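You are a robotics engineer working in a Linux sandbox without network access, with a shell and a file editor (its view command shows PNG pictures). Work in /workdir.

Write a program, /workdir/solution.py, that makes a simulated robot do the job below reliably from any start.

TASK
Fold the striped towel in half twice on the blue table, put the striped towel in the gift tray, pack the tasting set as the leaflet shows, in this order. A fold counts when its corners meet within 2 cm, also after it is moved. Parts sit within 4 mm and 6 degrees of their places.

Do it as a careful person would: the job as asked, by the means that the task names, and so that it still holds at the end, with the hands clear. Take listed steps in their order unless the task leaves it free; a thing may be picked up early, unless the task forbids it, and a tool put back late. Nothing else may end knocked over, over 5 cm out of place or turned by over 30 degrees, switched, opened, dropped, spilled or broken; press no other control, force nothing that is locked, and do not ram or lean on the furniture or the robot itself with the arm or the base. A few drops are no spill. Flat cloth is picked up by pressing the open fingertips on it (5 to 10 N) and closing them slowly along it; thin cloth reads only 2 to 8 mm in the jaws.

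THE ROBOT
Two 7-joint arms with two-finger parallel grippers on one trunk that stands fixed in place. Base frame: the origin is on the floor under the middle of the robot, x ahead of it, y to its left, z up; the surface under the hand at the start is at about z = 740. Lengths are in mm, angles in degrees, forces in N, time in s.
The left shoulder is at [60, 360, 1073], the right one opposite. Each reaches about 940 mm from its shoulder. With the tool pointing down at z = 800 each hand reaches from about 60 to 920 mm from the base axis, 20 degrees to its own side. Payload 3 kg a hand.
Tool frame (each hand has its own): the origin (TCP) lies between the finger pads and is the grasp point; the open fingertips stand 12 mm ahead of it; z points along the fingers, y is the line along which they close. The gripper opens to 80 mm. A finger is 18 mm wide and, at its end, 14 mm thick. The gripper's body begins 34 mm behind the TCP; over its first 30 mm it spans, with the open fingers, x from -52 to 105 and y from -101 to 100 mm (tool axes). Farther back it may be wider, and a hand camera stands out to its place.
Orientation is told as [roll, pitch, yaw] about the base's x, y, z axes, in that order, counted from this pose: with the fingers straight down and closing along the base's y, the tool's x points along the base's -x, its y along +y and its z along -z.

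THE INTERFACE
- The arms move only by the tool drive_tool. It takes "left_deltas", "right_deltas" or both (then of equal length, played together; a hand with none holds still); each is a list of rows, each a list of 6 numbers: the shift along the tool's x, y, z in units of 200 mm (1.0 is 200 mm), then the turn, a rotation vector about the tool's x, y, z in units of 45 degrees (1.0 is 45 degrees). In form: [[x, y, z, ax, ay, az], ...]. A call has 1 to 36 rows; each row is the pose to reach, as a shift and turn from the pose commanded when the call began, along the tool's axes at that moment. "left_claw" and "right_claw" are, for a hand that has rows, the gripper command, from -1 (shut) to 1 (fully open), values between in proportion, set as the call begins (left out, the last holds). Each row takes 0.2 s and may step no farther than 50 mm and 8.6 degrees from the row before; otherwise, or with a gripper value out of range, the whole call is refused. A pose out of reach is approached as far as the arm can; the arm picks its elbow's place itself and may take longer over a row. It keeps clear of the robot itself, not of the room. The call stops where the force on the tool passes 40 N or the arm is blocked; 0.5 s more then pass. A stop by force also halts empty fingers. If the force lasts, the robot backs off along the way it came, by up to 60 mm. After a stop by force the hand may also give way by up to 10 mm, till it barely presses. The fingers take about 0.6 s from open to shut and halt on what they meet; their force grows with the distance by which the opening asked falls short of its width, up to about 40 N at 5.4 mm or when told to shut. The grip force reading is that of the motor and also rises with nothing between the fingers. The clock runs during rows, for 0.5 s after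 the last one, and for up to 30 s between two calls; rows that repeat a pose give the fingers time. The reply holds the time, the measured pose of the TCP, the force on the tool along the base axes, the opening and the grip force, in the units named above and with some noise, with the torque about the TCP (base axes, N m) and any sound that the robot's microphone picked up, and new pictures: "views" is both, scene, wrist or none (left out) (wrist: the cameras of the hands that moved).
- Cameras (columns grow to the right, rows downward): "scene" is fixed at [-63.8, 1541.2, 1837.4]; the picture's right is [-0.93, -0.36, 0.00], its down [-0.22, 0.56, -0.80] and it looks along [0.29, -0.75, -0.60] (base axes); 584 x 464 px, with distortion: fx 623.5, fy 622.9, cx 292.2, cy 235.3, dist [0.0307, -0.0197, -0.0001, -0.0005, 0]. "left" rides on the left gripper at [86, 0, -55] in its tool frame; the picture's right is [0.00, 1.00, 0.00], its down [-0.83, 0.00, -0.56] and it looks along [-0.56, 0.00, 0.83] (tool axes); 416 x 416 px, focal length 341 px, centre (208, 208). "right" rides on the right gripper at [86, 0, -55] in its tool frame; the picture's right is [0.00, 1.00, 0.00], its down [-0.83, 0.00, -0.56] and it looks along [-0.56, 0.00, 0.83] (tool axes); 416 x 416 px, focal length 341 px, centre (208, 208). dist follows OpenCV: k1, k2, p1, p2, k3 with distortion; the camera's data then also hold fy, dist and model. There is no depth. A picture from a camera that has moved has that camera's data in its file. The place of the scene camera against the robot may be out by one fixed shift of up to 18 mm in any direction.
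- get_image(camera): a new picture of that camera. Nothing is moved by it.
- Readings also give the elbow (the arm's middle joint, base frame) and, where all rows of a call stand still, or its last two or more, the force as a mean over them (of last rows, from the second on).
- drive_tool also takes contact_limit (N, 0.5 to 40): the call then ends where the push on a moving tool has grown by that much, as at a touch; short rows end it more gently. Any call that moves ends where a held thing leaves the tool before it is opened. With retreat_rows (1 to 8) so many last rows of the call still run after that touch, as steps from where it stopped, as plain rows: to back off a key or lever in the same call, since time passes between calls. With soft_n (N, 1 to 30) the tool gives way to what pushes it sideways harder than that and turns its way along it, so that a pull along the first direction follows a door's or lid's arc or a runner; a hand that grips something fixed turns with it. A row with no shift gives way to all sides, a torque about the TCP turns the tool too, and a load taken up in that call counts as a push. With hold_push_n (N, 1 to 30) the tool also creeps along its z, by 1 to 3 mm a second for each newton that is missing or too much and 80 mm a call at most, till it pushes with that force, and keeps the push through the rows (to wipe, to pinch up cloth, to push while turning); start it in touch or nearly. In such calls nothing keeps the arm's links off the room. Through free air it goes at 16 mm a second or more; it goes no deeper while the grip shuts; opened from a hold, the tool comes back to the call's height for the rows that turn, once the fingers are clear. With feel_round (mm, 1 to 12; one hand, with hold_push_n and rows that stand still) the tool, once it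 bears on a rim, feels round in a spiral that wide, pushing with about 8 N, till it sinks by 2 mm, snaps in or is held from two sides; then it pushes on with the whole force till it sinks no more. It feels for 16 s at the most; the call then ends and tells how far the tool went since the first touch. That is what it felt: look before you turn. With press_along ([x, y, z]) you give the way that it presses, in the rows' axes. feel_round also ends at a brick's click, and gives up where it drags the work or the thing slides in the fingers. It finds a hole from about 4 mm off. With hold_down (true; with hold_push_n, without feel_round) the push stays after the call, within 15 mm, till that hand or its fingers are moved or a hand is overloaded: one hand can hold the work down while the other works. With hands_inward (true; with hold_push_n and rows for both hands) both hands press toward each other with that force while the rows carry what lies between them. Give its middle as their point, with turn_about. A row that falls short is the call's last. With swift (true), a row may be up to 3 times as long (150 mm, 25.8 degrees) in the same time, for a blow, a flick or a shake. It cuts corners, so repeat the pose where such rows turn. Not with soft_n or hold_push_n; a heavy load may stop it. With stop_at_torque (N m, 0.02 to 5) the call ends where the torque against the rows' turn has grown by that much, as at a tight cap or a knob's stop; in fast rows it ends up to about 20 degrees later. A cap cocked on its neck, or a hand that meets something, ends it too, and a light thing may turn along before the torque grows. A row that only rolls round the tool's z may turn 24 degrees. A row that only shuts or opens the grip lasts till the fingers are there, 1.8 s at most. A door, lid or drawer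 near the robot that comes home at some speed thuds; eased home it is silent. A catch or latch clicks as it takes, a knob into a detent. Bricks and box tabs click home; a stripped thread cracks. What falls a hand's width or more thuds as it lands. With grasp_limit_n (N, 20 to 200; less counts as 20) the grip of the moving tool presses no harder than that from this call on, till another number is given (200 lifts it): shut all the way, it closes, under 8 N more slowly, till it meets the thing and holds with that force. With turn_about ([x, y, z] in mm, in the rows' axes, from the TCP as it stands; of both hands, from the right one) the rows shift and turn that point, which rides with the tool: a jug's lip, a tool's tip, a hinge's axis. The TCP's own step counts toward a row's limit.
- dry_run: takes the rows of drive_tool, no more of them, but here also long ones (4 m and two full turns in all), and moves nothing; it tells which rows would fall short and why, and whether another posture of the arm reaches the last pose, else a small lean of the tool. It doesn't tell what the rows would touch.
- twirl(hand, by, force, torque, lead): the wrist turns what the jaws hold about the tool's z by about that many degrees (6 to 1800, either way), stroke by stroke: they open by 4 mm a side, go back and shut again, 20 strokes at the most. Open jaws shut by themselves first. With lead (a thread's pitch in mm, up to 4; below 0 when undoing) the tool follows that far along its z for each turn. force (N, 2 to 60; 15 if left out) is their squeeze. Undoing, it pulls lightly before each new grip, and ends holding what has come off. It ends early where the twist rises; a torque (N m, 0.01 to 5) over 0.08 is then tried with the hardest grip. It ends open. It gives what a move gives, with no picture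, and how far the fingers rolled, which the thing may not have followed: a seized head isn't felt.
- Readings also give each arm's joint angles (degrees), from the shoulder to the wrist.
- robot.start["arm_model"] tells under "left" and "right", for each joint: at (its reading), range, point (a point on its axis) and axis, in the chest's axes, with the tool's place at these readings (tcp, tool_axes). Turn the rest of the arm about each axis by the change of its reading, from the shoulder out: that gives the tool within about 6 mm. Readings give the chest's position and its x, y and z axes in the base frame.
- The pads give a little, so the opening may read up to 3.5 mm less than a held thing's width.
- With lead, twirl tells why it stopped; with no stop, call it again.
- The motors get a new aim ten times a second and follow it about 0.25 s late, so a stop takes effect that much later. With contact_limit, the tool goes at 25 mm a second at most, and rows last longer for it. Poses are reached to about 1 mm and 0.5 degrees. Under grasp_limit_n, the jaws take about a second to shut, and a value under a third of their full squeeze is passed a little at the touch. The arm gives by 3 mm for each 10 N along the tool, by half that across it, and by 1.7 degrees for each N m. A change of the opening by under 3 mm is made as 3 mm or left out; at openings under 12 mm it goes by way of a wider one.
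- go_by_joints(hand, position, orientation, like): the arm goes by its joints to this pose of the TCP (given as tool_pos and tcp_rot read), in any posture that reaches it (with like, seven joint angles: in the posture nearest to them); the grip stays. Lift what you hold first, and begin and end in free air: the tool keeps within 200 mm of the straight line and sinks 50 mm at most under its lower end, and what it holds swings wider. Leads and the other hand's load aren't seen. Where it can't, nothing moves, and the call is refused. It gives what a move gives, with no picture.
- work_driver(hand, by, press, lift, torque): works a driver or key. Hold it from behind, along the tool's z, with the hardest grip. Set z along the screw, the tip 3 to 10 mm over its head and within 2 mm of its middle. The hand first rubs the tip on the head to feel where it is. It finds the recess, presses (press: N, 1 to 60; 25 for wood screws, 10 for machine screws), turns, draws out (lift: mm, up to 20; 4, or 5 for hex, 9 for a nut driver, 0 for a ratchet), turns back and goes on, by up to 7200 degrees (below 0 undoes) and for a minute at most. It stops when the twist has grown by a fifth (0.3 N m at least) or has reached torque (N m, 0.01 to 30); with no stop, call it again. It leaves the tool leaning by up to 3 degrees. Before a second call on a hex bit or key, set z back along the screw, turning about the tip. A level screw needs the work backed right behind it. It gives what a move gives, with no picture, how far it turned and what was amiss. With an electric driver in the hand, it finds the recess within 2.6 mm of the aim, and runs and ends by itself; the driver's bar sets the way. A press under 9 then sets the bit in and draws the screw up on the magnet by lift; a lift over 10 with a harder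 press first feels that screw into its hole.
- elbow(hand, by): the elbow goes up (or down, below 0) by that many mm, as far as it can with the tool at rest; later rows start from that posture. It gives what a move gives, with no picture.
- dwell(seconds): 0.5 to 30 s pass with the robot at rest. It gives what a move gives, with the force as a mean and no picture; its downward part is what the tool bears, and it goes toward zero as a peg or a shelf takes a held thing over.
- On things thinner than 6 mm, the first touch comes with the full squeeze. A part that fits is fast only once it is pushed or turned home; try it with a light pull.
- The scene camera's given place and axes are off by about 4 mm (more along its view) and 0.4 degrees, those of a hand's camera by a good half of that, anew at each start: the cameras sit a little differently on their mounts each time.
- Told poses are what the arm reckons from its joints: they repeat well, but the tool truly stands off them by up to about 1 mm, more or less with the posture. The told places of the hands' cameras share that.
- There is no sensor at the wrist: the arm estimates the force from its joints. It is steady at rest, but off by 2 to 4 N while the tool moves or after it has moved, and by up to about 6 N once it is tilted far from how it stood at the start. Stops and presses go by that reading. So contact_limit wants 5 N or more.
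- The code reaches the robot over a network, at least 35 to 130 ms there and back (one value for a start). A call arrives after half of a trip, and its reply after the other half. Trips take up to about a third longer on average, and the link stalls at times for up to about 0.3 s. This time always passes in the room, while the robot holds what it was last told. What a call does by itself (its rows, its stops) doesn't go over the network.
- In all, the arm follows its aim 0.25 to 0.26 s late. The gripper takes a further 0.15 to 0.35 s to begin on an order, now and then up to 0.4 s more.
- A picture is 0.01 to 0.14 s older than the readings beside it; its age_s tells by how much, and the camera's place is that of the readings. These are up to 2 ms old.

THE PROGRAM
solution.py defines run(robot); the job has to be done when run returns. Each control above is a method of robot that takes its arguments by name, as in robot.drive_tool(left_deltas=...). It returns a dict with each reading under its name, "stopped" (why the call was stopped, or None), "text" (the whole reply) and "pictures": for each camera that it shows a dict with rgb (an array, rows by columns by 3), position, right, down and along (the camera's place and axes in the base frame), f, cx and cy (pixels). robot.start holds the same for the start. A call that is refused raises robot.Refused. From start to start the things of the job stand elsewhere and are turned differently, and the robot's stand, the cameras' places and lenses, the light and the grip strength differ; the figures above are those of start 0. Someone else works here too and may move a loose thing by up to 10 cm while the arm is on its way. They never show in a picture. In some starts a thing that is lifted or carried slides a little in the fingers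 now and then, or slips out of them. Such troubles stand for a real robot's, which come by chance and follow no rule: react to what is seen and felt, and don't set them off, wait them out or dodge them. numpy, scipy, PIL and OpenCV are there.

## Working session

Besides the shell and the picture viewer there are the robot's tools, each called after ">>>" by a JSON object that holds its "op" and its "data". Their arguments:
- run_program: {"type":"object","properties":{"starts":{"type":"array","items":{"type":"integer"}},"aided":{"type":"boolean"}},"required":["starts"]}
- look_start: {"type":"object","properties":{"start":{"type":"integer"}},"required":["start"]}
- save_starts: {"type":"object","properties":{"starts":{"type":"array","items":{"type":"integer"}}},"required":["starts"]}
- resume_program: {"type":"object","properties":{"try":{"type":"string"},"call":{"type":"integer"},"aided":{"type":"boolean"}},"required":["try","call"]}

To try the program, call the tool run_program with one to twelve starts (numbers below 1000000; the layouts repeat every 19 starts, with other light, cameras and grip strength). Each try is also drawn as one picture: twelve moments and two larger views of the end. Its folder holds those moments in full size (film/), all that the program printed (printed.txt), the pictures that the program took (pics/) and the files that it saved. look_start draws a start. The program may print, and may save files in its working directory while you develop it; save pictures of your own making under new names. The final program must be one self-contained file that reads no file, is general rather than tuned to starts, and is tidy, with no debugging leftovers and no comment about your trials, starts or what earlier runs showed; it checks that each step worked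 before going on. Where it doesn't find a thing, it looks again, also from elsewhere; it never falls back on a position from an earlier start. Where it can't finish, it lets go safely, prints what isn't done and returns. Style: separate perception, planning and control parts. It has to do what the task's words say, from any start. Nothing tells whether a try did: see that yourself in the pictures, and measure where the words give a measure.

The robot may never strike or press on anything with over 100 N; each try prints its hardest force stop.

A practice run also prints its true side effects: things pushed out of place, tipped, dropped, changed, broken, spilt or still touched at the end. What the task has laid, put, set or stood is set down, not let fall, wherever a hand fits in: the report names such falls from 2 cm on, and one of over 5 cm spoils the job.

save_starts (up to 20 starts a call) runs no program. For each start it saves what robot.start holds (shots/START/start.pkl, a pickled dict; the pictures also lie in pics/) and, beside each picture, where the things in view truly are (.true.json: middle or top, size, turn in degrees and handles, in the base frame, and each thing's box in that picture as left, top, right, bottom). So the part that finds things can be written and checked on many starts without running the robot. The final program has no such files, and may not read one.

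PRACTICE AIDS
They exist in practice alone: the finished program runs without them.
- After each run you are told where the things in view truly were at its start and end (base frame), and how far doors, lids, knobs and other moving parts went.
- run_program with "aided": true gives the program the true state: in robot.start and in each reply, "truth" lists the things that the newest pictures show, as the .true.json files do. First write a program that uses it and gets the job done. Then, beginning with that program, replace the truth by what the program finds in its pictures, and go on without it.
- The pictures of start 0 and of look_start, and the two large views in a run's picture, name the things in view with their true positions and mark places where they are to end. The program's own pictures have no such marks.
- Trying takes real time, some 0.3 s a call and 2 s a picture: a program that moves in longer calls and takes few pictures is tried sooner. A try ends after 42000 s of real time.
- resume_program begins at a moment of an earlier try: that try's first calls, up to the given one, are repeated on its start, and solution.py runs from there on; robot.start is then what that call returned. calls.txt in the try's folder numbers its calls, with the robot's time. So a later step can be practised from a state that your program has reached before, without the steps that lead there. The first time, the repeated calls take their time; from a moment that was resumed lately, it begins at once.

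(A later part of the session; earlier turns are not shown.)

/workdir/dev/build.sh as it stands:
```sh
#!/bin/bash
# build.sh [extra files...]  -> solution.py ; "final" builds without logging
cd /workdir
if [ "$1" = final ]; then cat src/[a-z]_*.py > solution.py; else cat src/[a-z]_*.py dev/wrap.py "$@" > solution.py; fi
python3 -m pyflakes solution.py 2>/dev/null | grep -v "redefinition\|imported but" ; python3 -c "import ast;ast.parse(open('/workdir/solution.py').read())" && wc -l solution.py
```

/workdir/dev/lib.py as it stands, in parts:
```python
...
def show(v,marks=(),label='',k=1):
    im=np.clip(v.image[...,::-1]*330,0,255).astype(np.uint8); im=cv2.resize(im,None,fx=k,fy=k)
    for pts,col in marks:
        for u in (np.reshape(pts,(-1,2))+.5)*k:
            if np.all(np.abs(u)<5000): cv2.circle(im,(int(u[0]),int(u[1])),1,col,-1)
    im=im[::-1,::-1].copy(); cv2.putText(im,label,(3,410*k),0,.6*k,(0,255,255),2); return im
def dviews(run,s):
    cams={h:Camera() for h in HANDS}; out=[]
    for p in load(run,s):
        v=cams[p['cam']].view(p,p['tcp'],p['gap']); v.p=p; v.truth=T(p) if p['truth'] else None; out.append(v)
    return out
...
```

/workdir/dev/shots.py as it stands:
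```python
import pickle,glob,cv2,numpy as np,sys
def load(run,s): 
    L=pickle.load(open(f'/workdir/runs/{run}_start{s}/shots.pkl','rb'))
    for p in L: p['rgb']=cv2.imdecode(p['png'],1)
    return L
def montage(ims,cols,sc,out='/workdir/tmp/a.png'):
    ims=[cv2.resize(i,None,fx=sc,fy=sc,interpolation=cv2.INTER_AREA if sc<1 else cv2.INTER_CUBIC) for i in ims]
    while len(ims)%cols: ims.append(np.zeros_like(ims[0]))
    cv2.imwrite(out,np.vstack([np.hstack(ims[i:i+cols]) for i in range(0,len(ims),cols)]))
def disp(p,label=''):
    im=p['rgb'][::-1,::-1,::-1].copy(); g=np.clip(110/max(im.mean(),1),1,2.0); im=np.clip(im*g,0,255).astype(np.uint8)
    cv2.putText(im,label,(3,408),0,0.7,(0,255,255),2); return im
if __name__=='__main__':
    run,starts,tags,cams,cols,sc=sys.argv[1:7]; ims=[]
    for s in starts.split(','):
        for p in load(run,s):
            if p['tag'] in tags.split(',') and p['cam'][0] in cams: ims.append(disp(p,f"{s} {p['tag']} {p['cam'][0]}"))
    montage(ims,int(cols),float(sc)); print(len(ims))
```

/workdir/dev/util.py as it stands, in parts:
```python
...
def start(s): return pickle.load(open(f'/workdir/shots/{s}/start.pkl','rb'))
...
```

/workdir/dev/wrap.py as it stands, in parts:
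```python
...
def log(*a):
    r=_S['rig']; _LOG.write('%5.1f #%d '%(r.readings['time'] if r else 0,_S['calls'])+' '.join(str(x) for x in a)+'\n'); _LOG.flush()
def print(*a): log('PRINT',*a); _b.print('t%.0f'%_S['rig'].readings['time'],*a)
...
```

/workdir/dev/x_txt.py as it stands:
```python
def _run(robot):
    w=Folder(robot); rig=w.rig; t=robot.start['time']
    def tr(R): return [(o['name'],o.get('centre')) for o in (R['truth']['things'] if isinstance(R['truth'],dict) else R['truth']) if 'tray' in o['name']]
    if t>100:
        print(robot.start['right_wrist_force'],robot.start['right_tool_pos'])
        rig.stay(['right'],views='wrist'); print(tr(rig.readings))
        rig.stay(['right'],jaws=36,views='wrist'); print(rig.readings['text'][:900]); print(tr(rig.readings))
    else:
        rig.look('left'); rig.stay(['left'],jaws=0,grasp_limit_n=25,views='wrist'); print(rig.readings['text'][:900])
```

>>> {"op": "resume_program", "data": {"try": "028_start9", "call": 55, "aided": true}}

```text
start 9: the program crashed; ended at 129 s after 1 calls; force stops 0; side effects: set towel is still touched; picture: runs/029_start9/film.png
truly, at the start (base frame, mm): striped towel middle [510.0, 10.0, 741.0], its own corners [[361.0, 206.0, 741.0], [363.0, -188.0, 742.0], [660.0, -187.0, 741.0], [658.0, 208.0, 741.0]], 98% lying open; blue table top [640.0, 10.0, 740.0], turned -90.0 degrees; gift tray top [538.0, -367.0, 745.0], turned -87.0 degrees; gift tray middle [572.0, -365.0, 752.0], turned -87.0 degrees; tea caddy middle [562.0, 301.0, 772.0], turned 159.0 degrees; tea caddy middle [667.0, 430.0, 772.0], turned 61.0 degrees; tasting cup middle [654.0, 307.0, 765.0], turned 111.0 degrees; cup infuser middle [372.0, 396.0, 760.0], turned 171.0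 degrees; cup lid middle [535.0, 427.0, 752.0], turned 172.0 degrees; caddy lid middle [450.0, 398.0, 749.0], turned -87.0 degrees; caddy lid middle [423.0, 310.0, 749.0], turned -94.0 degrees; leaflet middle [813.0, 10.0, 873.0], turned -100.0 degrees
truly, at the end (base frame, mm): striped towel middle [535.0, -375.0, 750.0], its own corners [[432.0, -315.0, 749.0], [434.0, -325.0, 755.0], [427.0, -318.0, 746.0], [429.0, -316.0, 747.0]], 23% lying open; blue table top [640.0, 10.0, 740.0], turned -90.0 degrees; gift tray top [538.0, -367.0, 745.0], turned -87.0 degrees; gift tray middle [572.0, -365.0, 752.0], turned -87.0 degrees; tea caddy middle [562.0, 301.0, 772.0], turned 159.0 degrees; tea caddy middle [667.0, 430.0, 772.0], turned 61.0 degrees; tasting cup middle [654.0, 307.0, 765.0], turned 111.0 degrees; cup infuser middle [372.0, 396.0, 760.0], turned 171.0 degrees; cup lid middle [535.0, 427.0, 752.0], turned 172.0 degrees; caddy lid middle [450.0, 398.0, 749.0], turned -87.0 degrees; caddy lid middle [423.0, 310.0, 749.0], turned -94.0 degrees; samples carton middle [875.0, -430.0, 805.0], turned -93.0 degrees
t128 [-2.9, -1.6, 7.6] [615.4, -419.8, 763.3]
Traceback (most recent call last):
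  File "solution.py", line 1594, in run
    try: _run(robot)
         ~~~~^^^^^^^
  File "solution.py", line 1602, in _run
    rig.stay(['right'],views='both'); print(tr(rig.readings))
    ~~~~~~~~^^^^^^^^^^^^^^^^^^^^^^^^
  File "solution.py", line 1120, in stay
    return self.play({hand: [self.pose(hand)] * rows for hand in hands}, **options)
           ~~~~~~~~~^^^^^^^^^^^^^^^^^^^^^^^^^^^^^^^^^^^^^^^^^^^^^^^^^^^^^^^^^^^^^^^
  File "solution.py", line 1568, in _newplay
    _S['shots'].append(dict({k:v for k,v in p.items() if k!='rgb'},png=cv2.imencode('.png',p['rgb'])[1],tag='/'.join(_stack()[2:5]),cam=c,truth=R.get('truth'),tcp=s.pose(c),gap=s.gap(c),call=_S['calls'],time=R['time'],held=dict((h,tuple(v)) for h,v in _S['w'].held.items()),joints=R[c+'_joint angles']))
                                                                                                                                                                   ~~~~~~^^^
  File "solution.py", line 1102, in pose
    roll, pitch, yaw = self.readings[hand + "_tcp_rot"]
                       ~~~~~~~~~~~~~^^^^^^^^^^^^^^^^^^^
KeyError: 'scene_tcp_rot'
```

>>> {"op": "resume_program", "data": {"try": "028_start1", "call": 48, "aided": true}}

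```text
start 1: the program ran to its end; ended at 79 s after 2 calls; force stops 0; side effects: set caddy red/cap is still touched; picture: runs/030_start1/film.png
truly, at the start (base frame, mm): striped towel middle [460.0, -140.0, 741.0], its own corners [[311.0, 56.0, 741.0], [313.0, -338.0, 742.0], [610.0, -337.0, 741.0], [608.0, 58.0, 741.0]], 98% lying open; blue table top [590.0, -140.0, 740.0], turned -90.0 degrees; gift tray top [569.0, -482.0, 745.0], turned 96.0 degrees; gift tray middle [535.0, -485.0, 752.0], turned 96.0 degrees; tea caddy middle [594.0, 139.0, 772.0], turned -131.0 degrees; tea caddy middle [678.0, 169.0, 772.0], turned 79.0 degrees; tasting cup middle [502.0, 146.0, 765.0], turned 145.0 degrees; cup infuser middle [336.0, 120.0, 760.0], turned 87.0 degrees; cup lid middle [479.0, 307.0, 752.0], turned 155.0 degrees; caddy lid middle [410.0, 215.0, 749.0], turned -90.0 degrees; caddy lid middle [417.0, 137.0, 749.0], turned -88.0 degrees; leaflet middle [814.0, -119.0, 873.0], turned -91.0 degrees; samples carton middle [825.0, -580.0, 805.0], turned -93.0 degrees
truly, at the end (base frame, mm): striped towel middle [460.0, -140.0, 741.0], its own corners [[311.0, 56.0, 741.0], [313.0, -338.0, 742.0], [610.0, -337.0, 741.0], [608.0, 58.0, 741.0]], 98% lying open; blue table top [590.0, -140.0, 740.0], turned -90.0 degrees; gift tray top [569.0, -482.0, 745.0], turned 96.0 degrees; gift tray middle [535.0, -485.0, 752.0], turned 96.0 degrees; tea caddy middle [582.0, 222.0, 772.0], turned -133.0 degrees; tea caddy middle [708.0, 239.0, 772.0], turned 86.0 degrees; tasting cup middle [618.0, 330.0, 765.0], turned 168.0 degrees; cup infuser middle [336.0, 120.0, 760.0], turned 87.0 degrees; caddy lid middle [410.0, 215.0, 749.0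], turned -90.0 degrees; caddy lid middle [416.0, 137.0, 749.0], turned -87.0 degrees
truly, parts that move: gummed tape dispenser feed button slides from 0 (shut) to 4 (open) mm: -0 at the start, -0 to -0 on the way, -0 at the end
t79 time: 78.7
left_tool_pos: [416.6, 137.3, 755.5]
left_tcp_rot: [-0.1, 0.2, -32.6]
left_wrist_force: [-1.1, 1.0, 2.1]
left_mean force: [-1.07, 1.4, 1.19]
left_moment: [-0.14, -0.09, 0.04]
left_finger_gap: 53.0
left_finger_force: 24.9
left_joint angles: [29.7, 22.9, 1.5, 149.2, -3.5, 8.1, 2.0]
left_elbow: [232.0, 260.0, 1332.1]
right_tool_pos: [380.1, -444.6, 1176.8]
right_tcp_rot: [-0.3, 8.1, 44.8]
right_wrist_force: [1.0, 1.6, 3.5]
right_mean force: [1.07, 1.6, 3.5]
right_moment: [-0.13, 0.05, -0.12]
right_finger_gap: 64.1
right_finger_force: 0.0
right_joint angles: [4.8, -39.8, -11.5, 138.1, -13.6, 86.5, -47.2]
right_elbow: [-77.9, -387.9, 1367.9]
left joints allow a turn about the tool's z of: [260.0, -170.0]
chest position: [-0.1, -0.0, 1073.2]
chest axes: [[1.0, 0.0, 0.0], [0.0, 1.0, 0.0], [0.0, 0.0, 1.0]]
```

```bash
cd /workdir; sed -i "s/views='both'/views='wrist'/g" dev/x_txt.py; dev/build.sh dev/x_txt.py
```

```text
1605 solution.py
```

>>> {"op": "resume_program", "data": {"try": "028_start9", "call": 55, "aided": true}}

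```text
start 9: the program ran to its end; ended at 131 s after 2 calls; force stops 0; side effects: set towel is still touched; picture: runs/031_start9/film.png
truly, at the start (base frame, mm): striped towel middle [510.0, 10.0, 741.0], its own corners [[361.0, 206.0, 741.0], [363.0, -188.0, 742.0], [660.0, -187.0, 741.0], [658.0, 208.0, 741.0]], 98% lying open; blue table top [640.0, 10.0, 740.0], turned -90.0 degrees; gift tray top [538.0, -367.0, 745.0], turned -87.0 degrees; gift tray middle [572.0, -365.0, 752.0], turned -87.0 degrees; tea caddy middle [562.0, 301.0, 772.0], turned 159.0 degrees; tea caddy middle [667.0, 430.0, 772.0], turned 61.0 degrees; tasting cup middle [654.0, 307.0, 765.0], turned 111.0 degrees; cup infuser middle [372.0, 396.0, 760.0], turned 171.0 degrees; cup lid middle [535.0, 427.0, 752.0], turned 172.0 degrees; caddy lid middle [450.0, 398.0, 749.0], turned -87.0 degrees; caddy lid middle [423.0, 310.0, 749.0], turned -94.0 degrees; leaflet middle [813.0, 10.0, 873.0], turned -100.0 degrees
truly, at the end (base frame, mm): striped towel middle [535.0, -375.0, 751.0], its own corners [[432.0, -315.0, 749.0], [434.0, -324.0, 754.0], [427.0, -318.0, 746.0], [429.0, -316.0, 747.0]], 23% lying open; blue table top [640.0, 10.0, 740.0], turned -90.0 degrees; gift tray top [538.0, -367.0, 745.0], turned -87.0 degrees; gift tray middle [572.0, -365.0, 752.0], turned -87.0 degrees; tea caddy middle [562.0, 301.0, 772.0], turned 159.0 degrees; tea caddy middle [667.0, 430.0, 772.0], turned 61.0 degrees; tasting cup middle [654.0, 307.0, 765.0], turned 111.0 degrees; cup infuser middle [372.0, 396.0, 760.0], turned 171.0 degrees; cup lid middle [535.0, 427.0, 752.0], turned 172.0 degrees; caddy lid middle [450.0, 398.0, 749.0], turned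 -87.0 degrees; caddy lid middle [423.0, 310.0, 749.0], turned -94.0 degrees; samples carton middle [875.0, -430.0, 805.0], turned -93.0 degrees
t128 [-2.9, -1.6, 7.6] [615.4, -419.8, 763.3]
t129 [('gift tray', [572.0, -365.0, 752.0])]
t131 time: 130.8
left_tool_pos: [399.5, 400.2, 1078.1]
left_tcp_rot: [-0.2, 0.1, 6.7]
left_wrist_force: [0.9, 0.6, -1.3]
left_mean force: [0.75, 0.64, -1.27]
left_moment: [-0.03, 0.06, -0.11]
left_finger_gap: 63.7
left_finger_force: 0.1
left_joint angles: [-7.4, -37.8, 0.5, 152.9, 0.5, 65.0, -0.5]
left_elbow: [-66.9, 343.0, 1373.0]
right_tool_pos: [615.1, -419.7, 764.2]
right_tcp_rot: [0.5, 11.9, 145.5]
right_wrist_force: [-1.5, -0.8, 0.1]
right_mean force: [-1.56, -0.96, 0.5]
right_moment: [0.02, -0.08, 0.12]
right_finger_gap: 36.0
right_finger_force: 0.0
right_joint angles: [-21.0, 34.1, 10.7, 125.7, -48.6, 14.6, -111.4]
right_elbow: [293.9, -433.1, 1289.0]
right joints allow a turn about the tool's z of: [310.0, -110.0]
chest position: [0.2, 0.0, 1073.0]
chest axes: [[1.0, 0.0, 0.0], [0.0, 1.0, 0.0], [0.0, 0.0, 1.0]]
t131 [('gift tray', [572.0, -365.0, 752.0])]
```

```bash
cd /workdir; for s in 4 7; do awk '/> fold_again/,/> lay_in_tray/' runs/028_start$s/log.txt | sed 's/pairs.*all [0-9]*//; s/\.0//g' | cut -c1-200; done; python3 - <<'E'
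exec(open('/workdir/dev/lib.py').read())
vs=dviews('028',4); V=[show(v,label=str(v.p['call'])) for v in vs if 'measure_towel' in v.p['tag']]
cv2.imwrite('/workdir/tmp/a.png',cv2.resize(np.vstack([np.hstack(V[0::2]),np.hstack(V[1::2])]),None,fx=.9,fy=.9,interpolation=cv2.INTER_AREA))
E
```

```text
112.3 #57 > fold_again
126.6 #64   find_cloth [[339.1, 63.6], [339.1, -133.2], [616.6, -137.1], [621.4, 57.3]] sides [279.9 195.6] TRUE [[320, 62, 735], [325, 59, 734], [621, 55, 742], [614, 57, 742]]  
129.6 #65   . TRUE [[320, 62, 735], [325, 59, 734], [621, 55, 742], [614, 57, 742]]  [[418, 71, 174], [418, -138, 173]]
131.6 #66   . TRUE [[320, 62, 735], [325, 59, 734], [621, 55, 742], [614, 57, 742]]  [[346, 42, 49], [347, -107, 49]]
133 #67   . TRUE [[320, 62, 735], [325, 59, 734], [621, 55, 742], [614, 57, 742]]  [[353, 42, 6], [352, -108, 6]]
135.6 #68   . TRUE [[338, 55, 780], [340, 54, 770], [622, 55, 742], [614, 57, 742]]  [[373, 41, 45], [373, -107, 45]]
137.8 #69   . TRUE [[346, 49, 789], [347, 49, 780], [622, 55, 742], [614, 57, 742]]  [[363, 42, 45], [363, -108, 45]]
140 #70   . TRUE [[351, 44, 795], [351, 44, 785], [622, 55, 742], [614, 57, 742]]  [[355, 41, 45], [355, -107, 44]]
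141.8 #71   . TRUE [[342, 43, 790], [345, 43, 783], [622, 55, 742], [614, 57, 742]]  [[347, 42, 42], [347, -107, 43]]
144.6 #72   . TRUE [[491, 41, 899], [490, 41, 892], [622, 55, 742], [614, 57, 742]]  [[491, 40, 150], [491, -110, 150]]
147 #73   . TRUE [[593, 40, 818], [590, 40, 813], [622, 55, 742], [614, 57, 742]]  [[589, 39, 70], [588, -111, 70]]
148.6 #74   . TRUE [[621, 41, 776], [618, 41, 771], [623, 56, 742], [616, 57, 743]]  [[618, 40, 28], [618, -110, 28]]
149.8 #75   . TRUE [[628, 42, 774], [622, 51, 767], [623, 56, 741], [616, 57, 742]]  [[618, 40, 27], [618, -110, 28]]
153.3 #76   . TRUE [[640, 54, 746], [628, 56, 750], [623, 56, 741], [616, 58, 742]]  [[578, 39, 178], [579, -111, 178]]
154.7 #77   . TRUE [[640, 54, 746], [628, 56, 750], [623, 56, 741], [616, 58, 742]]  [[578, 110, 238], [579, -181, 238]]
159.3 #79   find_cloth [[482.4, 62.5], [479.1, -137.6], [631.9, -138.9], [637.9, 58.5]] sides [154.1 198.8] TRUE [[640, 54, 746], [628, 56, 750], [623, 56, 741], [616, 58, 742]]  
159.3 #79 > lay_in_tray
 54.8 #24 > fold_again
 68.7 #31   find_cloth [[291, 61.2], [291, -135.5], [570.5, -139.4], [574.2, 62]] sides [281.4 199.1] TRUE [[274, 62, 737], [277, 59, 735], [572, 58, 741], [572, 61, 743]]  
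 71.7 #32   . TRUE [[274, 62, 737], [277, 59, 735], [572, 58, 741], [572, 61, 743]]  [[369, 69, 174], [368, -140, 174]]
 73.8 #33   . TRUE [[274, 62, 737], [277, 59, 735], [572, 58, 741], [572, 61, 743]]  [[299, 39, 48], [299, -110, 49]]
 75.1 #34   . TRUE [[274, 62, 737], [277, 59, 735], [572, 58, 741], [572, 61, 743]]  [[305, 39, 6], [304, -110, 6]]
 77.7 #35   . TRUE [[292, 55, 777], [290, 54, 771], [572, 58, 741], [572, 60, 743]]  [[324, 40, 46], [324, -110, 45]]
 79.3 #36   . TRUE [[300, 52, 785], [298, 51, 779], [572, 58, 741], [572, 60, 743]]  [[315, 39, 45], [316, -110, 46]]
 80.8 #37   . TRUE [[310, 44, 791], [306, 44, 785], [572, 58, 741], [572, 60, 743]]  [[307, 39, 44], [306, -110, 44]]
 82.2 #38   . TRUE [[297, 46, 786], [298, 46, 783], [572, 58, 741], [572, 60, 743]]  [[299, 39, 42], [299, -110, 43]]
 85 #39   . TRUE [[443, 49, 894], [442, 50, 892], [578, 56, 741], [578, 59, 743]]  [[443, 44, 150], [444, -106, 150]]
 87.5 #40   . TRUE [[544, 49, 813], [543, 49, 812], [580, 56, 741], [580, 59, 743]]  [[543, 44, 70], [542, -105, 70]]
 89.1 #41   . TRUE [[572, 50, 771], [571, 50, 770], [589, 55, 742], [589, 58, 743]]  [[571, 44, 28], [572, -105, 27]]
 90.5 #42   . TRUE [[580, 56, 764], [578, 59, 762], [589, 56, 741], [589, 59, 743]]  [[571, 44, 28], [572, -105, 27]]
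 93.8 #43   . TRUE [[589, 58, 749], [582, 61, 751], [589, 56, 741], [589, 59, 743]]  [[532, 44, 178], [532, -106, 178]]
 95 #44   . TRUE [[589, 58, 749], [582, 61, 751], [589, 56, 741], [589, 59, 743]]  [[531, 115, 237], [532, -175, 238]]
 99.6 #46   find_cloth [[439.2, 74.4], [425.3, -127.8], [575, -139.8], [587.5, 63]] sides [149.5 203. ] TRUE [[589, 58, 749], [582, 61, 751], [589, 56, 741], [589, 59, 743]]  
 99.6 #46 > lay_in_tray
```

View /workdir/tmp/a.png

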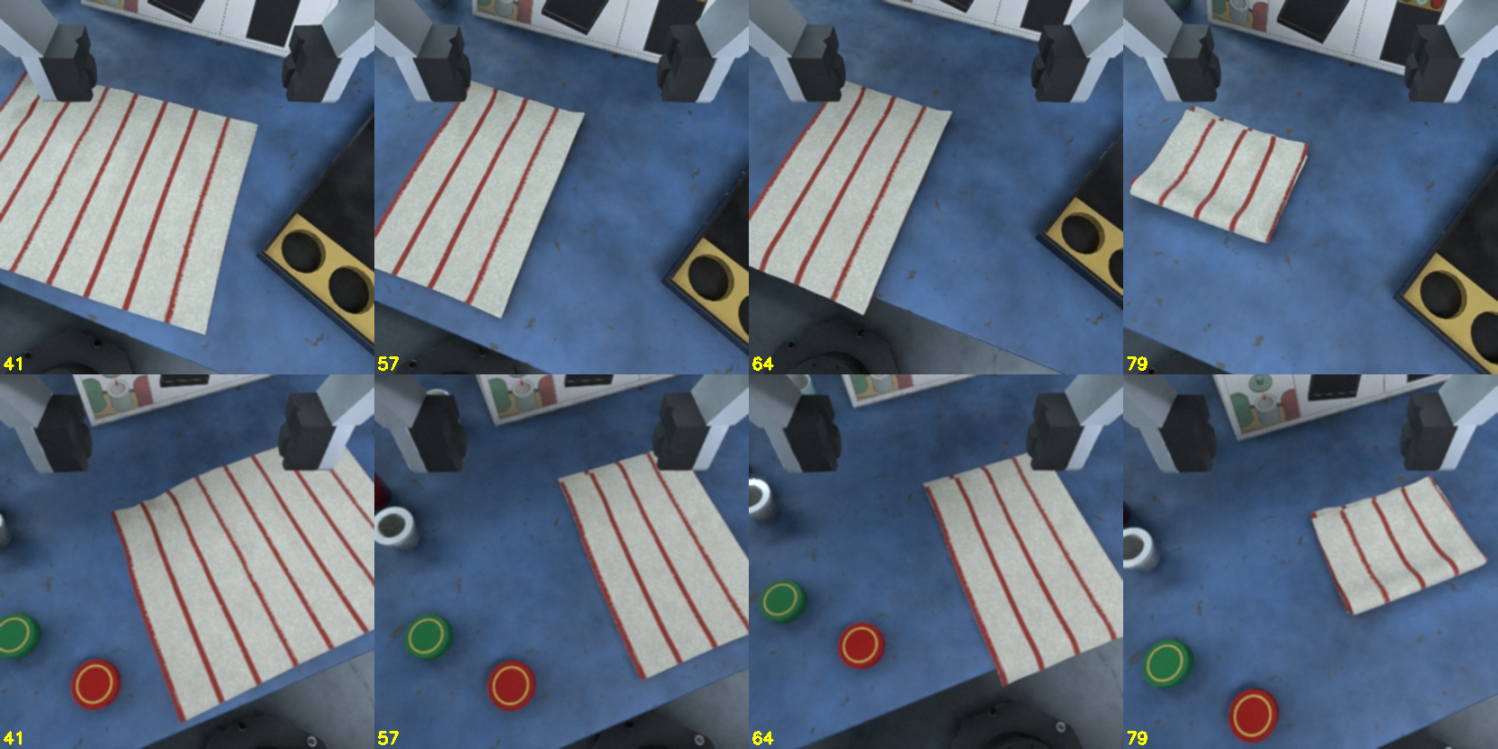

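```bash
cd /workdir; cat > dev/page.py <<'E'
import re,sys,glob,ast,numpy as np
for run in sys.argv[1:]:
  for f in sorted(glob.glob(f'/workdir/runs/{run}_start*/log.txt'),key=lambda f:int(re.search(r'start(\d+)',f).group(1))):
    t=open(f).read(); s=re.search(r'start(\d+)',f).group(1)
    if '> fold_again' not in t or '> lay_in_tray' not in t: continue
    L=[l for l in t[t.index('> fold_again'):t.index('> lay_in_tray')].split('\n') if '  . TRUE' in l]
    C=[np.array(ast.literal_eval(re.search(r'TRUE (\[\[.*?\]\])',l).group(1))) for l in L]
    H=[ast.literal_eval(l[l.rindex('[['):])[0] for l in L]
    k=[i for i,h in enumerate(H) if h[2]>140 and i>2][0]; f0=C[0][2,0]
    print(run,s,'far2-3',C[0][2,0]-C[0][3,0],'near0-1',C[0][0,0]-C[0][1,0],'hand',[int(h[0]-f0) for h in H[k:-2]],'slide',[int(c[2,0]-f0) for c in C[k-1:-1]],'c0-hand held',int(C[-4][0,0]-H[-4][0]),'laid',int(C[-1][0,0]-H[-4][0]),int(C[-1][1,0]-H[-4][0]),'| end',(C[-1][:,0]-C[-1][2,0]).tolist(),(C[-1][:,1]-C[-1][2,1]).tolist())
E
python3 dev/page.py 028 024
```

```text
028 0 far2-3 1 near0-1 -2 hand [-131, -31, -2, -2] slide [0, 8, 9, 15, 15, 15] c0-hand held 1 laid 18 8 | end [1, -9, 0, -1] [3, 5, 0, 3]
028 1 far2-3 1 near0-1 -2 hand [-130, -32, -3, -2] slide [0, 6, 6, 11, 11, 11] c0-hand held 1 laid 15 6 | end [1, -8, 0, -1] [2, 5, 0, 3]
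028 2 far2-3 1 near0-1 -2 hand [-128, -30, -1, -1] slide [1, 9, 9, 19, 19, 19] c0-hand held 3 laid 21 16 | end [1, -4, 0, 0] [4, 5, 0, 4]
028 3 far2-3 0 near0-1 -2 hand [-128, -29, 0, 0] slide [0, 6, 6, 16, 17, 17] c0-hand held 2 laid 19 14 | end [2, -3, 0, 0] [1, 2, 0, 3]
028 4 far2-3 7 near0-1 -5 hand [-130, -32, -3, -3] slide [1, 1, 1, 2, 2, 2] c0-hand held 3 laid 22 10 | end [17, 5, 0, -7] [-2, 0, 0, 2]
028 5 far2-3 0 near0-1 -3 hand [-130, -31, -2, -1] slide [0, 5, 5, 15, 14, 14] c0-hand held 2 laid 18 11 | end [2, -5, 0, 0] [0, 1, 0, 2]
028 6 far2-3 1 near0-1 -2 hand [-128, -30, -1, 0] slide [0, 11, 12, 22, 22, 22] c0-hand held 3 laid 20 15 | end [-3, -8, 0, 0] [6, 7, 0, 5]
028 7 far2-3 0 near0-1 -3 hand [-129, -29, -1, -1] slide [0, 6, 8, 17, 17, 17] c0-hand held 1 laid 18 11 | end [0, -7, 0, 0] [2, 5, 0, 3]
028 9 far2-3 0 near0-1 -2 hand [-128, -30, -1, 0] slide [1, 6, 6, 12, 12, 12] c0-hand held 1 laid 14 6 | end [1, -7, 0, 0] [2, 4, 0, 3]
028 11 far2-3 1 near0-1 -3 hand [-129, -31, -2, -2] slide [0, 10, 11, 19, 19, 19] c0-hand held 2 laid 22 14 | end [1, -7, 0, 0] [3, 6, 0, 4]
028 15 far2-3 0 near0-1 -2 hand [-130, -31, -2, -2] slide [0, 7, 7, 11, 11, 11] c0-hand held 1 laid 15 6 | end [2, -7, 0, 0] [1, 3, 0, 3]
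028 16 far2-3 0 near0-1 -2 hand [-127, -28, -1, 0] slide [0, 8, 9, 19, 19, 19] c0-hand held 3 laid 22 16 | end [2, -4, 0, 0] [5, 7, 0, 3]
024 0 far2-3 1 near0-1 -2 hand [-130, -32, -5, -5] slide [0, 3, 4, 8, 8, 8] c0-hand held 0 laid 14 6 | end [1, -7, 0, 0] [-1, 2, 0, 3]
024 2 far2-3 0 near0-1 -2 hand [-127, -28, -1, -1] slide [0, 2, 3, 8, 7, 7] c0-hand held 2 laid 17 13 | end [9, 5, 0, 0] [4, 3, 0, 3]
024 5 far2-3 1 near0-1 -3 hand [-131, -32, -6, -6] slide [0, 1, 2, 11, 10, 10] c0-hand held 2 laid 18 11 | end [2, -5, 0, 0] [0, 1, 0, 3]
024 7 far2-3 0 near0-1 -2 hand [-128, -31, -3, -3] slide [0, 3, 3, 13, 12, 12] c0-hand held 1 laid 16 8 | end [1, -7, 0, 0] [0, 3, 0, 3]
024 8 far2-3 0 near0-1 -3 hand [-130, -30, -3, -3] slide [0, 5, 6, 14, 14, 14] c0-hand held 1 laid 18 9 | end [1, -8, 0, -1] [0, 2, 0, 3]
024 9 far2-3 1 near0-1 -2 hand [-130, -31, -4, -4] slide [0, 3, 3, 9, 9, 9] c0-hand held 0 laid 15 6 | end [2, -7, 0, -1] [0, 2, 0, 3]
024 10 far2-3 2 near0-1 -2 hand [-132, -32, -6, -6] slide [0, 6, 6, 9, 9, 9] c0-hand held 1 laid 16 8 | end [1, -7, 0, -1] [1, 2, 0, 3]
024 12 far2-3 1 near0-1 -2 hand [-130, -31, -4, -4] slide [0, 3, 3, 4, 5, 5] c0-hand held -1 laid 12 5 | end [3, -4, 0, -1] [-2, -1, 0, 3]
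024 15 far2-3 1 near0-1 -3 hand [-129, -31, -5, -5] slide [0, 3, 3, 8, 8, 8] c0-hand held 0 laid 15 6 | end [2, -7, 0, 0] [0, 2, 0, 3]
```

```bash
cd /workdir; python3 dev/page.py 023 2>&1 | tail -6; for r in 023_start0 024_start0 028_start0; do grep -A3 "page = \[page_pose" runs/$r/solution.py | tail -3; grep "crease, drift\|^PINCH_INSET" runs/$r/solution.py; done; for r in 023_start0 023_start1 024_start0 028_start0; do awk '/> fold_again/,/> lay_in_tray/' runs/$r/log.txt | grep find_cloth | cut -c1-190; done
```

```text
Traceback (most recent call last):
  File "/workdir/dev/page.py", line 9, in <module>
    k=[i for i,h in enumerate(H) if h[2]>140 and i>2][0]; f0=C[0][2,0]
      ~~~~~~~~~~~~~~~~~~~~~~~~~~~~~~~~~~~~~~~~~~~~~~~^^^
IndexError: list index out of range
                ((edge + 40, 0.3, 80, 20), (crease - 30, 0.6, 135, 8), (crease + 20, 1, 150, 0),
                 (crease + 72, 1, 120, -13), (far - 36, 1, 70, -22), (far - 10, 1, 28, -22))]
        plan[hand] = scoop, closing, page
PINCH_INSET, STRIP_SETBACK, OVERHANG = 8.0, 35.0, 18.0
    crease, drift = far - PACKAGE_DEPTH, strip[3, 1] - strip[0, 1] + 5
                ((edge + 40, 0.3, 80, 20), (crease - 30, 0.6, 135, 8), (crease + 20, 1, 150, 0),
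                 (crease + 72, 1, 120, -13), (far - 30, 1, 70, -22), (far - 3, 1, 28, -22))]
        plan[hand] = scoop, closing, page
PINCH_INSET, STRIP_SETBACK, OVERHANG = 8.0, 35.0, 18.0
    crease, drift = far - PACKAGE_DEPTH, strip[3, 1] - strip[0, 1] + 2
                ((edge + 40, 0.3, 80, 20), (crease - 30, 0.6, 135, 8), (crease + 20, 1, 150, 0),
                 (crease + 72, 1, 120, -13), (far - 30, 1, 70, -22), (far - 1, 1, 28, -22))]
        plan[hand] = scoop, closing, page
PINCH_INSET, STRIP_SETBACK, OVERHANG = 8.0, 35.0, 18.0
    crease, drift = far - PACKAGE_DEPTH, strip[3, 1] - strip[0, 1] + 4
 70.2 #30   find_cloth [[243.0, 85.1], [243.0, -116.5], [522.3, -116.5], [521.9, 88.3]] sides [279.1 203.2] TRUE [[224, 85, 737], [226, 82, 735], [523, 82, 741], [522, 86, 743]] pairs 4 5 al
104.2 #45   find_cloth [[382.3, 97.3], [366.9, -107.2], [518.0, -116.7], [529.0, 90.1]] sides [149.1 206.1] TRUE [[530, 86, 747], [519, 89, 750], [533, 82, 742], [532, 86, 743]] pairs 12 4 a
180.4 #100   find_cloth [[240.0, 59.1], [240.0, -136.4], [522.0, -138.0], [520.2, 59.7]] sides [281.1 196.6] TRUE [[224, 62, 738], [227, 60, 736], [524, 58, 741], [523, 61, 743]] pairs 4 4 a
212.3 #115   find_cloth [[380.2, 66.8], [369.1, -130.9], [517.7, -137.3], [528.4, 64.0]] sides [148.4 199.8] TRUE [[527, 62, 745], [517, 65, 749], [533, 58, 742], [532, 62, 743]] pairs 11 4 
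 69.9 #31   find_cloth [[243.0, 85.1], [243.0, -116.4], [521.6, -117.8], [522.6, 86.4]] sides [279.1 202.9] TRUE [[225, 86, 738], [227, 83, 736], [524, 81, 741], [523, 84, 743]] pairs 4 4 al
103.0 #46   find_cloth [[381.7, 92.4], [373.6, -113.3], [524.2, -115.1], [530.8, 87.2]] sides [149.9 204.1] TRUE [[533, 80, 747], [525, 83, 751], [532, 81, 741], [532, 84, 743]] pairs 9 4 al
 68.0 #31   find_cloth [[243.0, 83.3], [243.0, -117.5], [522.1, -117.7], [521.3, 86.8]] sides [278.7 202.7] TRUE [[224, 84, 737], [226, 80, 735], [523, 81, 741], [522, 84, 743]] pairs 5 4 al
102.3 #46   find_cloth [[387.4, 97.4], [374.3, -106.4], [524.0, -116.7], [537.0, 87.5]] sides [150.  204.4] TRUE [[539, 84, 745], [529, 86, 750], [538, 81, 741], [537, 84, 743]] pairs 11 4 a
```

```bash
cd /workdir; for f in runs/02[34]_start*/log.txt; do echo -n "$(basename $(dirname $f)): "; awk '/> insert/{n=0} /feel True/{split($2,a,"#"); last=a[2]; z=$6} /heard: snap/{split($2,a,"#"); printf "snap+%d(z%s) ", a[2]-last, z} / pack (green|red) lid/{printf "| "}' $f; echo; done; grep -h "heard" runs/02[348]_start*/log.txt | grep -v "snap'" | cut -c1-200 | head
```

```text
023_start0: 
023_start1: 
023_start13: snap+2(z87.1) snap+2(z85.4) 
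023_start3: 
023_start4: 
023_start6: 
024_start0: snap+2(z84.9) | snap+2(z85.1) | 
024_start10: snap+2(z85.4) | snap+2(z85.6) | 
024_start11: 
024_start12: snap+2(z85.6) | snap+2(z85.7) | 
024_start15: snap+2(z85.3) | snap+1(z85.1) | 
024_start2: snap+2(z86.8) | snap+2(z85.4) | 
024_start4: 
024_start5: snap+2(z85.4) | snap+1(z85.6) | 
024_start6: 
024_start7: snap+2(z85.8) | snap+2(z86.5) | 
024_start8: snap+1(z85.6) | snap+2(z85.6) | 
024_start9: snap+2(z86.1) | snap+2(z85.6) | 
```

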